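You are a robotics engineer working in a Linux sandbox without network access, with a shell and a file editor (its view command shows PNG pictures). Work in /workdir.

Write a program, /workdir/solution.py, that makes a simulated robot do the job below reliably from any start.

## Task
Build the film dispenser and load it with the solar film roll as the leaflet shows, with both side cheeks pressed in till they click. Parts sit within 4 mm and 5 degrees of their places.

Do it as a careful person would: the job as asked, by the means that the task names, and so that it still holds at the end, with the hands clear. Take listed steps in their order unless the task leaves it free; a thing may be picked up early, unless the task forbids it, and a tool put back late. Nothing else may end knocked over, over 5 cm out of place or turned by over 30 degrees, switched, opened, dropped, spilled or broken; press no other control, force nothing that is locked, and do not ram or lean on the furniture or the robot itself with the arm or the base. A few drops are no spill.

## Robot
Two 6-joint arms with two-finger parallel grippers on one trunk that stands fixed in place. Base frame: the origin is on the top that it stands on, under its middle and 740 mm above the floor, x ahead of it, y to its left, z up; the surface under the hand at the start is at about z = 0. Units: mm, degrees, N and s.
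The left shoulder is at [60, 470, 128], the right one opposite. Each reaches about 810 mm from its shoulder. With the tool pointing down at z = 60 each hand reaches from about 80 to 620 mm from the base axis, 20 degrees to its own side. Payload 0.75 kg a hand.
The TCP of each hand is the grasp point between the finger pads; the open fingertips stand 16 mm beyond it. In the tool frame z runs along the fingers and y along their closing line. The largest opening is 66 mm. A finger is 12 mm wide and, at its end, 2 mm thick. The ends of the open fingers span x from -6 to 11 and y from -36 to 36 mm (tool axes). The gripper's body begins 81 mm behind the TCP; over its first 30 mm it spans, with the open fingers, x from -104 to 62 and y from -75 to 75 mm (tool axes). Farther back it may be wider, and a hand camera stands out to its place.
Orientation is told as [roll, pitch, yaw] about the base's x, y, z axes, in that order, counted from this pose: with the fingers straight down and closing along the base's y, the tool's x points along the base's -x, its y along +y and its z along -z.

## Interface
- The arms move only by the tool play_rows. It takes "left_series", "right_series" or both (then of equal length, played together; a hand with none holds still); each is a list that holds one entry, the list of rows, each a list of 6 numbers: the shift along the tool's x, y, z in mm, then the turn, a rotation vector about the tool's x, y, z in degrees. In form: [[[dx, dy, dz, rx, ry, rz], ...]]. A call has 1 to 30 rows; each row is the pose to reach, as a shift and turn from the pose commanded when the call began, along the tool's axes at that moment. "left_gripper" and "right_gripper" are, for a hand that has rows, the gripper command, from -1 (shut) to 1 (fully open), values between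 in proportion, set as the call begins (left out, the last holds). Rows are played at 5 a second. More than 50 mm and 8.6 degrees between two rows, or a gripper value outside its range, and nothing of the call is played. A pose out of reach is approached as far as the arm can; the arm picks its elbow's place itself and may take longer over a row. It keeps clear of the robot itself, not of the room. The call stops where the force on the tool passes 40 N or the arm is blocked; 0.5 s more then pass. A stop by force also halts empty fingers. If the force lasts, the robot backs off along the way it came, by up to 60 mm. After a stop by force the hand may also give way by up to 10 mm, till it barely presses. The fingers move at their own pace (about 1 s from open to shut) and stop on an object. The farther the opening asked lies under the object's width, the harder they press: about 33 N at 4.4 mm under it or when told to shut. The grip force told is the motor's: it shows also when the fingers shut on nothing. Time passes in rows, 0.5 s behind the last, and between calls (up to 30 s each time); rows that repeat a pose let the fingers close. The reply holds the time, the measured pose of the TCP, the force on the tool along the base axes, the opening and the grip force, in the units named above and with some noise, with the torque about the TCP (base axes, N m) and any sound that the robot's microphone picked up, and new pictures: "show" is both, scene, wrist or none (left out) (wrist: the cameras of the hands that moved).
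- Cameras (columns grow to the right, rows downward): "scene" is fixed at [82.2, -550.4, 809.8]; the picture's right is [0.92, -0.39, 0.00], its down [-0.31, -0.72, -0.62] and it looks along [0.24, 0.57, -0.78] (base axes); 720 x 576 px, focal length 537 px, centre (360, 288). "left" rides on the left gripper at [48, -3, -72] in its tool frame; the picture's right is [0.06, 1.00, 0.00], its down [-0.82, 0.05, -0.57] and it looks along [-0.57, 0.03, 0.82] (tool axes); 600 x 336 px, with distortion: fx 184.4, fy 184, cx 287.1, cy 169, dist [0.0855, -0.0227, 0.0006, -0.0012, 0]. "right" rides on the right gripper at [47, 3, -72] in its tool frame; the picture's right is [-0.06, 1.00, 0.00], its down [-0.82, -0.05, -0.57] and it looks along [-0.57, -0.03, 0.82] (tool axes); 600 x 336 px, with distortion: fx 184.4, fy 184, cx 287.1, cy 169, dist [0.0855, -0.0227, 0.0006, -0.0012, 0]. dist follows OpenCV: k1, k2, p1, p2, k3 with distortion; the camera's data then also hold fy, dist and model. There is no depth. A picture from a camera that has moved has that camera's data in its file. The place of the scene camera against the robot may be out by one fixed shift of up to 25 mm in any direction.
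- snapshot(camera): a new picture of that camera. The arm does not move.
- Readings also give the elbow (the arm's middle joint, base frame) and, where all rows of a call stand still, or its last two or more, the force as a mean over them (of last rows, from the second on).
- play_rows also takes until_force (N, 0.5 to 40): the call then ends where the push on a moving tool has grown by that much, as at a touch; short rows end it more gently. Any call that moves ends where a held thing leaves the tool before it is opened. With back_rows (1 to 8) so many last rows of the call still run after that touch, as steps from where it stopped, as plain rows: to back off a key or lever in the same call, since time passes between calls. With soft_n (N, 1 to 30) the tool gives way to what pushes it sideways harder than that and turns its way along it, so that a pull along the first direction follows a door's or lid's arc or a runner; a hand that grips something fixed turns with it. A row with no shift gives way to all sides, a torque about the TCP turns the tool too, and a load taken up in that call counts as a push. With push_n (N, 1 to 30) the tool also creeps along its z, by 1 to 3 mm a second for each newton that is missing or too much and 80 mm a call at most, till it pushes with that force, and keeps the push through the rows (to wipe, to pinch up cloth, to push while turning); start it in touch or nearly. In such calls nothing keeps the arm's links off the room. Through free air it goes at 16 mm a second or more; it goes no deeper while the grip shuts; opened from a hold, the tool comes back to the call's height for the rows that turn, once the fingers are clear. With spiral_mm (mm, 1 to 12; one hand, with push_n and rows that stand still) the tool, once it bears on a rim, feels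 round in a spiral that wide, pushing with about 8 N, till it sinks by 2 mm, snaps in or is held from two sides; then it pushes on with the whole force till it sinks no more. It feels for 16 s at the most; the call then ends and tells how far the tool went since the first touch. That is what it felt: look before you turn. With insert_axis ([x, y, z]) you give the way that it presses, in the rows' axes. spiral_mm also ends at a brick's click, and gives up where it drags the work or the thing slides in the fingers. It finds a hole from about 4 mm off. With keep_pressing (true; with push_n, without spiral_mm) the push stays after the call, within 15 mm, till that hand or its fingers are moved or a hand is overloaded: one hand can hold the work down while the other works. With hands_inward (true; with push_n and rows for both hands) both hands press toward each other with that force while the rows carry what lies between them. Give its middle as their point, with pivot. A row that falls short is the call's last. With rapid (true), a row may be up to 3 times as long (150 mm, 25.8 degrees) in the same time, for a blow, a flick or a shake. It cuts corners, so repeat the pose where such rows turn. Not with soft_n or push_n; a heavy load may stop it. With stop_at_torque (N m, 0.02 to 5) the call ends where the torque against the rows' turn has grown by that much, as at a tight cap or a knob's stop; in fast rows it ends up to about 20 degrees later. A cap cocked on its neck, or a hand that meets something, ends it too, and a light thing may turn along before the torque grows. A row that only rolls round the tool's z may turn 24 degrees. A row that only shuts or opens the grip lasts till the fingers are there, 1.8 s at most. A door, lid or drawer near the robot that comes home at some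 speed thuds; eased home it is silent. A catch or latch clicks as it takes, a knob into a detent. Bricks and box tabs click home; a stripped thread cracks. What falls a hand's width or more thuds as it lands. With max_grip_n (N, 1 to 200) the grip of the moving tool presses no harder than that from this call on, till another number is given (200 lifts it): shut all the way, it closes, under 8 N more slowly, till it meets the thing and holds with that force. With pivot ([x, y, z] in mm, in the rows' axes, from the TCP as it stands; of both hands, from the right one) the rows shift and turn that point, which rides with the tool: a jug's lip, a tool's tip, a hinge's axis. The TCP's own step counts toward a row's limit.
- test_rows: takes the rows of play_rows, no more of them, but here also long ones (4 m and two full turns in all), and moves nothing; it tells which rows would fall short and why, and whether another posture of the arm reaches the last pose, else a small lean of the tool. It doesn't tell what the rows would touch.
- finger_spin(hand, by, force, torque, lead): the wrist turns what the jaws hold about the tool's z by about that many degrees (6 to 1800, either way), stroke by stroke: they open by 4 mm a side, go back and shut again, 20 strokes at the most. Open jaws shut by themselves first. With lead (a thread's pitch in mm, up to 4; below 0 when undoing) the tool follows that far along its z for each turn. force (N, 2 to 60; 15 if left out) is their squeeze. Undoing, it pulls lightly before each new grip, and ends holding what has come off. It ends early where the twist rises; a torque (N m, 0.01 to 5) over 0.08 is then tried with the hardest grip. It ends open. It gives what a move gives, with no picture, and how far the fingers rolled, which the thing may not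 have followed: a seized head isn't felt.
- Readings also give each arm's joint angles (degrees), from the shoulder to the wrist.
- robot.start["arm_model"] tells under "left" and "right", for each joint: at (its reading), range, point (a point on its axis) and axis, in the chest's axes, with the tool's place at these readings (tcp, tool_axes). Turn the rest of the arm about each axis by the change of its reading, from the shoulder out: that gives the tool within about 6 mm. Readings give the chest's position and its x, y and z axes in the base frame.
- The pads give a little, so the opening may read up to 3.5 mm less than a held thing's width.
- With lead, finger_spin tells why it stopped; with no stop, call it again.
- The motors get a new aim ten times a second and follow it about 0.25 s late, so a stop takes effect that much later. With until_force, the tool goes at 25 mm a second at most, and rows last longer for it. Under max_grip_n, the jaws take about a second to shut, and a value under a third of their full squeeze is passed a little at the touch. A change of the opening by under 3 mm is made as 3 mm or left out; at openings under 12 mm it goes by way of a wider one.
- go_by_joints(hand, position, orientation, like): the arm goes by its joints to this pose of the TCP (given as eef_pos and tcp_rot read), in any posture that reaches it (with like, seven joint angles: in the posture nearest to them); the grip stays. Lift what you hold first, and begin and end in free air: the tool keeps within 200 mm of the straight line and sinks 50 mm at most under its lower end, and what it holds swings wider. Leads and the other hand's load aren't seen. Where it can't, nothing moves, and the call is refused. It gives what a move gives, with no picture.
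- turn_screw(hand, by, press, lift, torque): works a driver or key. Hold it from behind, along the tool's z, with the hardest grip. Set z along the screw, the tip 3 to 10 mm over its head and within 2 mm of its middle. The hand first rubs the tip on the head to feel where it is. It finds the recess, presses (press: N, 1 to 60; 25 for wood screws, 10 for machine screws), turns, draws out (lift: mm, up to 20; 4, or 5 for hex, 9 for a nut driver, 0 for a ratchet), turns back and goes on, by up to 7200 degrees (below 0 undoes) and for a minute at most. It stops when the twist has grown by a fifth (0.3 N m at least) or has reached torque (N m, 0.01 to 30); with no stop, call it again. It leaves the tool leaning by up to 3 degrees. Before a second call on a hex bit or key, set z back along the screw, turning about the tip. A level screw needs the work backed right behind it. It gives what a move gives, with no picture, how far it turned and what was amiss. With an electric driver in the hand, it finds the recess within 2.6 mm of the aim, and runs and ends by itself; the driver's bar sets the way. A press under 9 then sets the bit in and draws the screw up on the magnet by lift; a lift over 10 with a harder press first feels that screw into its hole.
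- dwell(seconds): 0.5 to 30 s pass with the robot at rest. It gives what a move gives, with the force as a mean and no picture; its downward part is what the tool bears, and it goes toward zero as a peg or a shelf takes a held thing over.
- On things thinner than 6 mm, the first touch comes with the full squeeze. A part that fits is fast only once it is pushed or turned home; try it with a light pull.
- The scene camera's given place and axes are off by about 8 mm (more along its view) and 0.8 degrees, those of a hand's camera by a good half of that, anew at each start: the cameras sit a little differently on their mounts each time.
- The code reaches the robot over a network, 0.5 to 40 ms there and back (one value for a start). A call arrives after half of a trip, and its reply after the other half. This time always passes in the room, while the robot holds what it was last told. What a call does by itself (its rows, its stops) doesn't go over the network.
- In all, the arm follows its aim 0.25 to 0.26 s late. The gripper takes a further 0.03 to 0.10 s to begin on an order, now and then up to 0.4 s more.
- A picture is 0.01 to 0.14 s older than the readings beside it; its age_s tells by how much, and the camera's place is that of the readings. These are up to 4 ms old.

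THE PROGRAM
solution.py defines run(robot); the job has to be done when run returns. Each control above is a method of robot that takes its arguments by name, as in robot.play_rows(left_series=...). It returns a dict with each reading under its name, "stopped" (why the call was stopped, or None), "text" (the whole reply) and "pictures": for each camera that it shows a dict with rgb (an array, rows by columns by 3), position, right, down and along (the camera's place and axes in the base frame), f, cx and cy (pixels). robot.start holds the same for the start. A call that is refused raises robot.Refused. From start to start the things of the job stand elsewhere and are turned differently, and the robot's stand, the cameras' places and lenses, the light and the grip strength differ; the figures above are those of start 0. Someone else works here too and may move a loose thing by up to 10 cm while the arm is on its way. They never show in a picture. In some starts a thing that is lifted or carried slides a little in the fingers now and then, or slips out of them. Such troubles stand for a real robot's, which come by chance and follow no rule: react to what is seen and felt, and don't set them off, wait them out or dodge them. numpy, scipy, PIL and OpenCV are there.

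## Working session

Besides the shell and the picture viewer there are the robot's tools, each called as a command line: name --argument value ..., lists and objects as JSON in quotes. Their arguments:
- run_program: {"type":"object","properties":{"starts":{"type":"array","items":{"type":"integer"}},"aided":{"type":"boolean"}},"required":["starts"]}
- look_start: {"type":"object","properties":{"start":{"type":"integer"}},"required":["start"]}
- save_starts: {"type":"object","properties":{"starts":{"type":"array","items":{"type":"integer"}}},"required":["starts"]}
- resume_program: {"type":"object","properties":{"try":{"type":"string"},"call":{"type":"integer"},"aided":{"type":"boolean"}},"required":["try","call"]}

Start 0 reads:
time: 0.0
left_eef_pos: [302.2, 182.7, 255.8]
left_tcp_rot: [0.6, 0.5, -0.2]
left_wrist_force: [0.2, 0.3, 0.4]
left_wrist_torque: [0.08, 0.01, -0.03]
left_gripper_width: 65.9
left_finger_force: 0.1
left_joint angles: [49.9, 4.0, 0.0, 79.7, 0.0, 97.1, 49.6]
left_elbow: [111.9, 408.1, 423.1]
right_eef_pos: [329.3, -125.0, 212.0]
right_tcp_rot: [-0.6, 0.5, 0.3]
right_wrist_force: [0.9, 0.5, 0.5]
right_wrist_torque: [-0.01, -0.01, 0.05]
right_gripper_width: 65.9
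right_finger_force: 0.1
right_joint angles: [52.0, 16.2, 0.0, 71.4, 0.1, 93.2, 51.7]
right_elbow: [147.1, -359.0, 399.3]
chest position: [0.1, -0.1, 128.1]
chest axes: [[1.0, 0.0, 0.0], [0.0, 1.0, 0.0], [0.0, 0.0, 1.0]]
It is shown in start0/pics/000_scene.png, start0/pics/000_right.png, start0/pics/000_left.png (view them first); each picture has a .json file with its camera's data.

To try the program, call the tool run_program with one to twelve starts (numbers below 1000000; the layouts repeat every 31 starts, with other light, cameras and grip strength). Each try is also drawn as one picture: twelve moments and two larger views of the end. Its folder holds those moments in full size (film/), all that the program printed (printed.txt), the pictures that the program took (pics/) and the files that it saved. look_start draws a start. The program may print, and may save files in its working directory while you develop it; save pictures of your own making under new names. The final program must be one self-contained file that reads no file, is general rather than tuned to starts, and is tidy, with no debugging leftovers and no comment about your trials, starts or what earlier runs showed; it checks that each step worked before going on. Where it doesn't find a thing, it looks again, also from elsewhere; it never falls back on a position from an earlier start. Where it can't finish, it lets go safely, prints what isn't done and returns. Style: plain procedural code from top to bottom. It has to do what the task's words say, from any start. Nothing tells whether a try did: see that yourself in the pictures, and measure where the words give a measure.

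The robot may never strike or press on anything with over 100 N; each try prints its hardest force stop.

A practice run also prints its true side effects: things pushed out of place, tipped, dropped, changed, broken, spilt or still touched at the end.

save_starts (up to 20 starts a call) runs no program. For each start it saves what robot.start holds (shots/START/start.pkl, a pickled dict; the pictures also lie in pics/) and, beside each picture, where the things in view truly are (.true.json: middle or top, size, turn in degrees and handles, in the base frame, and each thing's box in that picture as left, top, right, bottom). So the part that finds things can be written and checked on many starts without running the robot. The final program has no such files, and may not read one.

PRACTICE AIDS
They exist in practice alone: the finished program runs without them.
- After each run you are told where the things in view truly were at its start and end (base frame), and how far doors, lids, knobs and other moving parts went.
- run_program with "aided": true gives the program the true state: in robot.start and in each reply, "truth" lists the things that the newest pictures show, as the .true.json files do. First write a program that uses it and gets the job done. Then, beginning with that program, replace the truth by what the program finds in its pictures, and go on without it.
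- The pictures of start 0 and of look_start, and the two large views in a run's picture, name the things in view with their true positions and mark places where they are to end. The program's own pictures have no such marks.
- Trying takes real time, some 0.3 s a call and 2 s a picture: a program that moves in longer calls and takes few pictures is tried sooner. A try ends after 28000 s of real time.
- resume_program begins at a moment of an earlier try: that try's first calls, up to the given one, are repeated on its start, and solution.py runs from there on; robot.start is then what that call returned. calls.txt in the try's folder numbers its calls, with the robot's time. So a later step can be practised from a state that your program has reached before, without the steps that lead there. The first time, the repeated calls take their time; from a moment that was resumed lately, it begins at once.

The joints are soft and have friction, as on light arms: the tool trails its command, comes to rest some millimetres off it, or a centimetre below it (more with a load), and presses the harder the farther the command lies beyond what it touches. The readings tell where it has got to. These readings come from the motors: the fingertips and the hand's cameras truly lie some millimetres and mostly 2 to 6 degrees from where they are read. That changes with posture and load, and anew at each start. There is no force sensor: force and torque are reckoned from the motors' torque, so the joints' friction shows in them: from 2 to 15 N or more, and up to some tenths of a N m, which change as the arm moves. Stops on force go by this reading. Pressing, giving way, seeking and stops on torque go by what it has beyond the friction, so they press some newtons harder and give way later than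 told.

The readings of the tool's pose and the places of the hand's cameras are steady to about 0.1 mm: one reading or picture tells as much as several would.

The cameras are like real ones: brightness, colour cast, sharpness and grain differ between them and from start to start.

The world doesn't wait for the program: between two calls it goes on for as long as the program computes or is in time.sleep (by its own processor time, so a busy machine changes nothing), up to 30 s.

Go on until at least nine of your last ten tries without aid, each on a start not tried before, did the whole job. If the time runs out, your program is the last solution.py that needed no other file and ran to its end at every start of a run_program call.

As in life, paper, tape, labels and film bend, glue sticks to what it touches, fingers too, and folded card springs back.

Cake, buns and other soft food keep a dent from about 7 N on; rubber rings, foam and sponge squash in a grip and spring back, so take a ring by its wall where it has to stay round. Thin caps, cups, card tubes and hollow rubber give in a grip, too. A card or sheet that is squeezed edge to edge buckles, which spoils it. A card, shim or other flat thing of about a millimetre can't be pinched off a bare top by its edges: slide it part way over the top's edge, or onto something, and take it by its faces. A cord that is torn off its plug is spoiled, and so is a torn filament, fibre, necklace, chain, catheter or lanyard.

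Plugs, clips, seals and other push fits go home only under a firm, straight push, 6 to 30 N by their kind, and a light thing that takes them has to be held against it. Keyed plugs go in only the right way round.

```bash
cd /workdir; ls -laR . | head -60; cat start0/pics/*.json; nproc; free -g; python3 -V
```

```text
.:
total 16
drwxr-xr-x  4 agent agent 4096 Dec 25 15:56 .
drwxr-xr-x 22 root  root  4096 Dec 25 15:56 ..
drwxr-xr-x  2 agent agent 4096 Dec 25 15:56 pics
drwxr-xr-x  3 agent agent 4096 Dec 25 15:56 start0

./pics:
total 8
drwxr-xr-x 2 agent agent 4096 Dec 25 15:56 .
drwxr-xr-x 4 agent agent 4096 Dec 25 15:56 ..

./start0:
total 12
drwxr-xr-x 3 agent agent 4096 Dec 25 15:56 .
drwxr-xr-x 4 agent agent 4096 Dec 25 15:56 ..
drwxr-xr-x 2 agent agent 4096 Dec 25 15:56 pics

./start0/pics:
total 1108
drwxr-xr-x 2 agent agent   4096 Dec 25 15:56 .
drwxr-xr-x 3 agent agent   4096 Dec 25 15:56 ..
-rw-r--r-- 1 agent agent    272 Jan  1  1970 000_left.json
-rw-r--r-- 1 agent agent 267974 Jan  1  1970 000_left.png
-rw-r--r-- 1 agent agent    274 Jan  1  1970 000_right.json
-rw-r--r-- 1 agent agent 249380 Jan  1  1970 000_right.png
-rw-r--r-- 1 agent agent    195 Jan  1  1970 000_scene.json
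-rw-r--r-- 1 agent agent 592236 Jan  1  1970 000_scene.png
{"position": [256.2, 179.1, 327.8], "right": [-0.0544, 0.9985, 0.011], "down": [0.8218, 0.0386, 0.5684], "along": [0.567, 0.0399, -0.8227], "f": 184.4, "cx": 287.1, "cy": 169.0, "fy": 184.0, "dist": [0.0855, -0.0227, 0.0006, -0.0012, 0], "model": "radial", "age_s": 0.053}{"position": [282.5, -122.1, 284.5], "right": [0.0559, 0.9983, -0.012], "down": [0.8221, -0.0391, 0.568], "along": [0.5666, -0.0416, -0.823], "f": 184.4, "cx": 287.1, "cy": 169.0, "fy": 184.0, "dist": [0.0855, -0.0227, 0.0006, -0.0012, 0], "model": "radial", "age_s": 0.039}{"position": [82.2, -550.4, 809.8], "right": [0.9201, -0.3917, 0.0], "down": [-0.3073, -0.7218, -0.6201], "along": [0.2429, 0.5706, -0.7845], "f": 537.3, "cx": 360.0, "cy": 288.0, "age_s": 0.109}2
               total        used        free      shared  buff/cache   available
Mem:               3           0           3           0           0           3
Swap:              0           0           0
Python 3.13.15
```

View /workdir/start0/pics/000_scene.png

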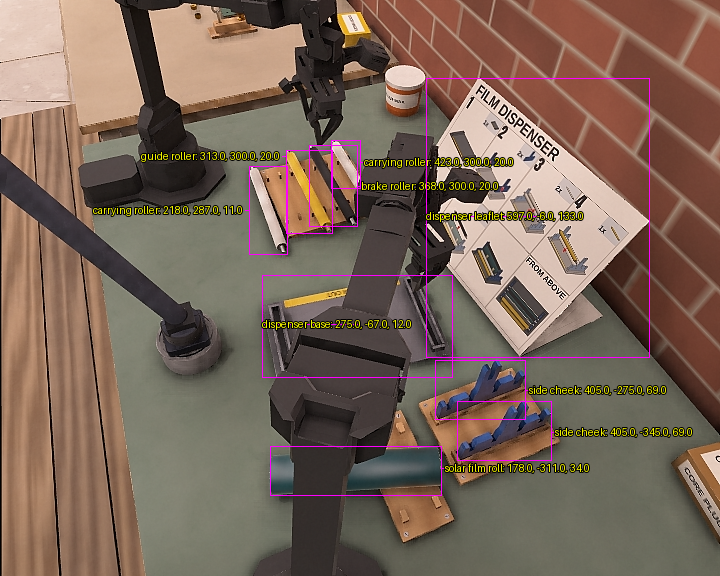

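View /workdir/start0/pics/000_right.png

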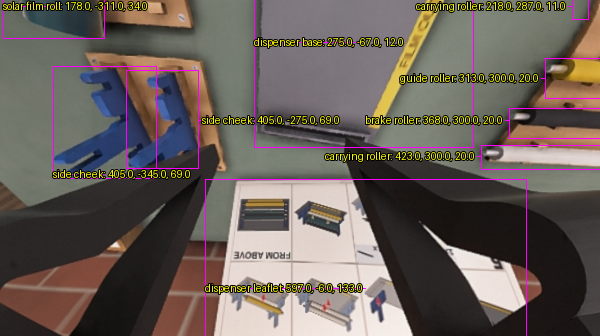

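View /workdir/start0/pics/000_left.png

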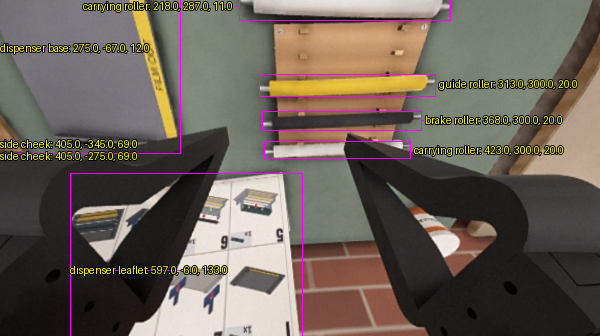

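save_starts --starts '[0,1,2,3,4,5,6,7,8,9,10,11,12,13,14,15,16,17,18,19]'

```text
shots/0: start.pkl, pics/000_scene.true.json, pics/000_right.true.json, pics/000_left.true.json
shots/1: start.pkl, pics/000_scene.true.json, pics/000_right.true.json, pics/000_left.true.json
shots/2: start.pkl, pics/000_scene.true.json, pics/000_right.true.json, pics/000_left.true.json
shots/3: start.pkl, pics/000_scene.true.json, pics/000_right.true.json, pics/000_left.true.json
shots/4: start.pkl, pics/000_scene.true.json, pics/000_right.true.json, pics/000_left.true.json
shots/5: start.pkl, pics/000_scene.true.json, pics/000_right.true.json, pics/000_left.true.json
shots/6: start.pkl, pics/000_scene.true.json, pics/000_right.true.json, pics/000_left.true.json
shots/7: start.pkl, pics/000_scene.true.json, pics/000_right.true.json, pics/000_left.true.json
shots/8: start.pkl, pics/000_scene.true.json, pics/000_right.true.json, pics/000_left.true.json
shots/9: start.pkl, pics/000_scene.true.json, pics/000_right.true.json, pics/000_left.true.json
shots/10: start.pkl, pics/000_scene.true.json, pics/000_right.true.json, pics/000_left.true.json
shots/11: start.pkl, pics/000_scene.true.json, pics/000_right.true.json, pics/000_left.true.json
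shots/12: start.pkl, pics/000_scene.true.json, pics/000_right.true.json, pics/000_left.true.json
shots/13: start.pkl, pics/000_scene.true.json, pics/000_right.true.json, pics/000_left.true.json
shots/14: start.pkl, pics/000_scene.true.json, pics/000_right.true.json, pics/000_left.true.json
shots/15: start.pkl, pics/000_scene.true.json, pics/000_right.true.json, pics/000_left.true.json
shots/16: start.pkl, pics/000_scene.true.json, pics/000_right.true.json, pics/000_left.true.json
shots/17: start.pkl, pics/000_scene.true.json, pics/000_right.true.json, pics/000_left.true.json
shots/18: start.pkl, pics/000_scene.true.json, pics/000_right.true.json, pics/000_left.true.json
shots/19: start.pkl, pics/000_scene.true.json, pics/000_right.true.json, pics/000_left.true.json
```

look_start --start 1

```text
time: 0.0
left_eef_pos: [378.1, 175.1, 210.8]
left_tcp_rot: [0.6, 0.7, -0.3]
left_wrist_force: [0.6, 0.9, 0.7]
left_wrist_torque: [0.01, -0.02, 0.03]
left_gripper_width: 65.9
left_finger_force: 0.1
left_joint angles: [42.8, 15.4, 0.0, 72.8, 0.1, 92.8, 42.5]
left_elbow: [161.0, 377.0, 401.1]
right_eef_pos: [324.1, -137.9, 211.2]
right_tcp_rot: [-0.7, 0.6, 0.3]
right_wrist_force: [0.8, -1.1, 0.3]
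right_wrist_torque: [-0.02, -0.04, -0.01]
right_gripper_width: 65.9
right_finger_force: 0.0
right_joint angles: [51.5, 13.5, 0.0, 75.5, 0.1, 91.9, 51.1]
right_elbow: [140.0, -370.2, 406.1]
chest position: [0.0, 0.1, 128.2]
chest axes: [[1.0, 0.0, 0.0], [0.0, 1.0, 0.0], [0.0, 0.0, 1.0]]
pictures: runs/002_start1/pics/000_scene.png, runs/002_start1/pics/000_right.png, runs/002_start1/pics/000_left.png
```

```bash
cd /workdir; cat shots/0/pics/000_scene.true.json; echo; cat shots/0/pics/000_left.true.json; echo; python3 -c "
import pickle
d=pickle.load(open('shots/0/start.pkl','rb'))
for k,v in d.items():
    if k=='pictures':
        for c,p in v.items(): print(c,{a:(b if a!='rgb' else b.shape) for a,b in p.items()})
    else: print(k,v)
"; pip list 2>/dev/null
```

```text
{"time_s": 0.0, "things": [{"name": "dispenser base", "centre": [275.0, -67.0, 12.0], "size": [300.0, 185.0, 23.0], "yaw": 173.0, "tilt": 0, "foot_top_z": [0.0, 23.0], "box": [262, 275, 452, 377]}, {"name": "carrying roller", "centre": [218.0, 287.0, 11.0], "size": [276.0, 22.0, 22.0], "yaw": -92.0, "tilt": 8, "foot_top_z": [-1.0, 23.0], "box": [249, 166, 287, 254]}, {"name": "guide roller", "centre": [313.0, 300.0, 20.0], "size": [276.0, 22.0, 22.0], "yaw": -90.0, "tilt": 3, "foot_top_z": [8.0, 32.0], "box": [286, 150, 332, 233]}, {"name": "brake roller", "centre": [368.0, 300.0, 20.0], "size": [276.0, 22.0, 22.0], "yaw": -90.0, "tilt": 3, "foot_top_z": [8.0, 32.0], "box": [309, 145, 357, 226]}, {"name": "carrying roller", "centre": [423.0, 300.0, 20.0], "size": [276.0, 22.0, 22.0], "yaw": -90.0, "tilt": 3, "foot_top_z": [8.0, 32.0], "box": [331, 140, 360, 188]}, {"name": "solar film roll", "centre": [178.0, -311.0, 34.0], "size": [238.0, 54.0, 54.0], "yaw": 160.0, "tilt": 4, "foot_top_z": [0.0, 69.0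], "box": [270, 446, 441, 495]}, {"name": "side cheek", "centre": [405.0, -275.0, 69.0], "size": [10.0, 150.0, 120.0], "yaw": -90.0, "tilt": 0, "foot_top_z": [9.0, 129.0], "box": [435, 360, 525, 419]}, {"name": "side cheek", "centre": [405.0, -345.0, 69.0], "size": [10.0, 150.0, 120.0], "yaw": -90.0, "tilt": 0, "foot_top_z": [9.0, 129.0], "box": [457, 401, 551, 460]}, {"name": "dispenser leaflet", "centre": [597.0, -6.0, 133.0], "size": [420.0, 193.0, 265.0], "yaw": -85.0, "tilt": 0, "foot_top_z": [0.0, 265.0], "box": [426, 78, 649, 357]}]}
{"time_s": 0.0, "things": [{"name": "dispenser base", "centre": [275.0, -67.0, 12.0], "size": [300.0, 185.0, 23.0], "yaw": 173.0, "tilt": 0, "foot_top_z": [0.0, 23.0], "box": [-46, -60, 180, 153]}, {"name": "carrying roller", "centre": [218.0, 287.0, 11.0], "size": [276.0, 22.0, 22.0], "yaw": -92.0, "tilt": 8, "foot_top_z": [-1.0, 23.0], "box": [239, -14, 450, 20]}, {"name": "guide roller", "centre": [313.0, 300.0, 20.0], "size": [276.0, 22.0, 22.0], "yaw": -90.0, "tilt": 3, "foot_top_z": [8.0, 32.0], "box": [259, 74, 435, 96]}, {"name": "brake roller", "centre": [368.0, 300.0, 20.0], "size": [276.0, 22.0, 22.0], "yaw": -90.0, "tilt": 3, "foot_top_z": [8.0, 32.0], "box": [262, 111, 421, 130]}, {"name": "carrying roller", "centre": [423.0, 300.0, 20.0], "size": [276.0, 22.0, 22.0], "yaw": -90.0, "tilt": 3, "foot_top_z": [8.0, 32.0], "box": [264, 141, 410, 158]}, {"name": "solar film roll", "centre": [178.0, -311.0, 34.0], "size": [238.0, 54.0, 54.0], "yaw": 160.0, "tilt": 4, "foot_top_z": [0.0, 69.0]}, {"name": "side cheek", "centre": [405.0, -275.0, 69.0], "size": [10.0, 150.0, 120.0], "yaw": -90.0, "tilt": 0, "foot_top_z": [9.0, 129.0], "box": [-77, 105, -9, 204]}, {"name": "side cheek", "centre": [405.0, -345.0, 69.0], "size": [10.0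, 150.0, 120.0], "yaw": -90.0, "tilt": 0, "foot_top_z": [9.0, 129.0], "box": [-78, 108, -46, 193]}, {"name": "dispenser leaflet", "centre": [597.0, -6.0, 133.0], "size": [420.0, 193.0, 265.0], "yaw": -85.0, "tilt": 0, "foot_top_z": [0.0, 265.0], "box": [70, 173, 302, 366]}]}
stopped None
text time: 0.0
left_eef_pos: [302.2, 182.7, 255.8]
left_tcp_rot: [0.6, 0.5, -0.2]
left_wrist_force: [0.2, 0.3, 0.4]
left_wrist_torque: [0.08, 0.01, -0.03]
left_gripper_width: 65.9
left_finger_force: 0.1
left_joint angles: [49.9, 4.0, 0.0, 79.7, 0.0, 97.1, 49.6]
left_elbow: [111.9, 408.1, 423.1]
right_eef_pos: [329.3, -125.0, 212.0]
right_tcp_rot: [-0.6, 0.5, 0.3]
right_wrist_force: [0.9, 0.5, 0.5]
right_wrist_torque: [-0.01, -0.01, 0.05]
right_gripper_width: 65.9
right_finger_force: 0.1
right_joint angles: [52.0, 16.2, 0.0, 71.4, 0.1, 93.2, 51.7]
right_elbow: [147.1, -359.0, 399.3]
chest position: [0.1, -0.1, 128.1]
chest axes: [[1.0, 0.0, 0.0], [0.0, 1.0, 0.0], [0.0, 0.0, 1.0]]
time 0.0
left_eef_pos [302.2, 182.7, 255.8]
left_tcp_rot [0.6, 0.5, -0.2]
left_wrist_force [0.2, 0.3, 0.4]
left_wrist_torque [0.08, 0.01, -0.03]
left_gripper_width 65.9
left_finger_force 0.1
left_joint angles [49.9, 4.0, 0.0, 79.7, 0.0, 97.1, 49.6]
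left_elbow [111.9, 408.1, 423.1]
right_eef_pos [329.3, -125.0, 212.0]
right_tcp_rot [-0.6, 0.5, 0.3]
right_wrist_force [0.9, 0.5, 0.5]
right_wrist_torque [-0.01, -0.01, 0.05]
right_gripper_width 65.9
right_finger_force 0.1
right_joint angles [52.0, 16.2, 0.0, 71.4, 0.1, 93.2, 51.7]
right_elbow [147.1, -359.0, 399.3]
chest position [0.1, -0.1, 128.1]
chest axes [[1.0, 0.0, 0.0], [0.0, 1.0, 0.0], [0.0, 0.0, 1.0]]
scene {'position': array([  82.2, -550.4,  809.8]), 'right': array([ 0.9201, -0.3917,  0.    ]), 'down': array([-0.3073, -0.7218, -0.6201]), 'along': array([ 0.2429,  0.5706, -0.7845]), 'f': 537.3, 'cx': 360.0, 'cy': 288.0, 'age_s': 0.109, 'rgb': (576, 720, 3)}
right {'position': array([ 282.5, -122.1,  284.5]), 'right': array([ 0.0559,  0.9983, -0.012 ]), 'down': array([ 0.8221, -0.0391,  0.568 ]), 'along': array([ 0.5666, -0.0416, -0.823 ]), 'f': 184.4, 'cx': 287.1, 'cy': 169.0, 'fy': 184.0, 'dist': array([ 0.0855, -0.0227,  0.0006, -0.0012,  0.    ]), 'model': 'radial', 'age_s': 0.039, 'rgb': (336, 600, 3)}
left {'position': array([256.2, 179.1, 327.8]), 'right': array([-0.0544,  0.9985,  0.011 ]), 'down': array([0.8218, 0.0386, 0.5684]), 'along': array([ 0.567 ,  0.0399, -0.8227]), 'f': 184.4, 'cx': 287.1, 'cy': 169.0, 'fy': 184.0, 'dist': array([ 0.0855, -0.0227,  0.0006, -0.0012,  0.    ]), 'model': 'radial', 'age_s': 0.053, 'rgb': (336, 600, 3)}
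arm_model {'left': {'at': [49.86, 4.03, 0.0, 79.75, 0.01, 97.07, 49.58], 'range': [[-175.0, 175.0], [-104.0, 70.0], [0.0, 0.0], [2.0, 178.0], [-175.0, 175.0], [-105.0, 126.0], [-175.0, 175.0]], 'point': [[60.0, 470.0, -48.0], [60.0, 470.0, 0.0], [60.0, 470.0, 0.0], [111.9, 408.5, 295.1], [240.0, 256.5, 316.8], [304.1, 180.5, 327.6], [303.1, 181.7, 222.9]], 'axis': [[0.0, 0.0, -1.0], [0.7645, 0.6446, 0.0], [0.0, 0.0, 0.0], [0.7645, 0.6446, 0.0], [-0.6408, 0.76, -0.1084], [0.7645, 0.6446, -0.0003], [0.0098, -0.0112, 0.9999]], 'slides': [False, False, False, False, False, False, False], 'tcp': [302.3, 182.7, 127.9], 'tool_axes': [[-1.0, 0.0042, 0.009], [0.0043, 0.9999, 0.0111], [-0.009, 0.0112, -0.9999]]}, 'right': {'at': [51.98, 16.22, 0.0, 71.43, 0.07, 93.2, 51.66], 'range': [[-175.0, 175.0], [-104.0, 70.0], [0.0, 0.0], [2.0, 178.0], [-175.0, 175.0], [-105.0, 126.0], [-175.0, 175.0]], 'point': [[60.0, -470.0, -48.0], [60.0, -470.0, 0.0], [60.0, -470.0, 0.0], [146.8, -359.0, 271.5], [269.9, -201.5, 279.7], [331.5, -122.8, 283.8], [330.4, -124.0, 179.0]], 'axis': [[0.0, 0.0, 1.0], [-0.7878, 0.616, 0.0], [0.0, 0.0, 0.0], [-0.7878, 0.616, 0.0], [0.6155, 0.7871, 0.041], [-0.7878, 0.6159, 0.0012], [-0.0101, -0.0109, -0.9999]], 'slides': [False, False, False, False, False, False, False], 'tcp': [329.5, -125.0, 84.0], 'tool_axes': [[-0.9999, -0.0048, 0.0094], [-0.0049, 0.9999, -0.0109], [-0.0093, -0.0109, -0.9999]]}}
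```

View /workdir/runs/002_start1/pics/000_scene.png

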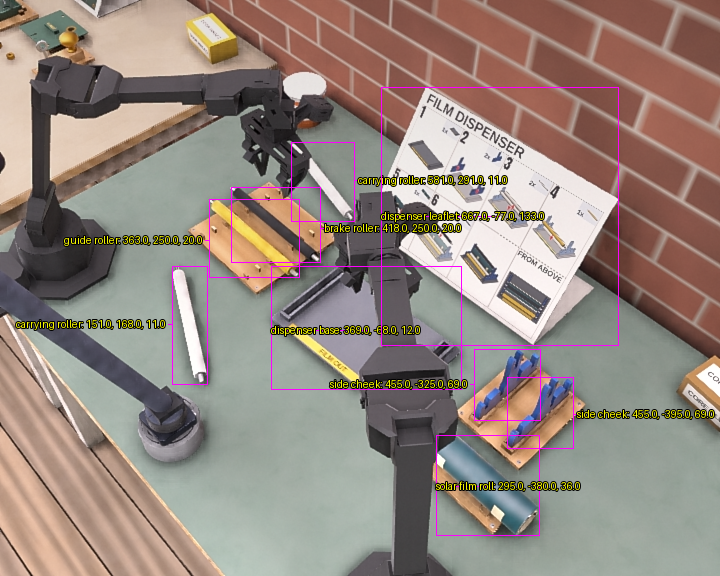

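save_starts --starts '[20,21,22,23,24,25,26,27,28,29,30]'

```text
shots/20: start.pkl, pics/000_scene.true.json, pics/000_right.true.json, pics/000_left.true.json
shots/21: start.pkl, pics/000_scene.true.json, pics/000_right.true.json, pics/000_left.true.json
shots/22: start.pkl, pics/000_scene.true.json, pics/000_right.true.json, pics/000_left.true.json
shots/23: start.pkl, pics/000_scene.true.json, pics/000_right.true.json, pics/000_left.true.json
shots/24: start.pkl, pics/000_scene.true.json, pics/000_right.true.json, pics/000_left.true.json
shots/25: start.pkl, pics/000_scene.true.json, pics/000_right.true.json, pics/000_left.true.json
shots/26: start.pkl, pics/000_scene.true.json, pics/000_right.true.json, pics/000_left.true.json
shots/27: start.pkl, pics/000_scene.true.json, pics/000_right.true.json, pics/000_left.true.json
shots/28: start.pkl, pics/000_scene.true.json, pics/000_right.true.json, pics/000_left.true.json
shots/29: start.pkl, pics/000_scene.true.json, pics/000_right.true.json, pics/000_left.true.json
shots/30: start.pkl, pics/000_scene.true.json, pics/000_right.true.json, pics/000_left.true.json
```

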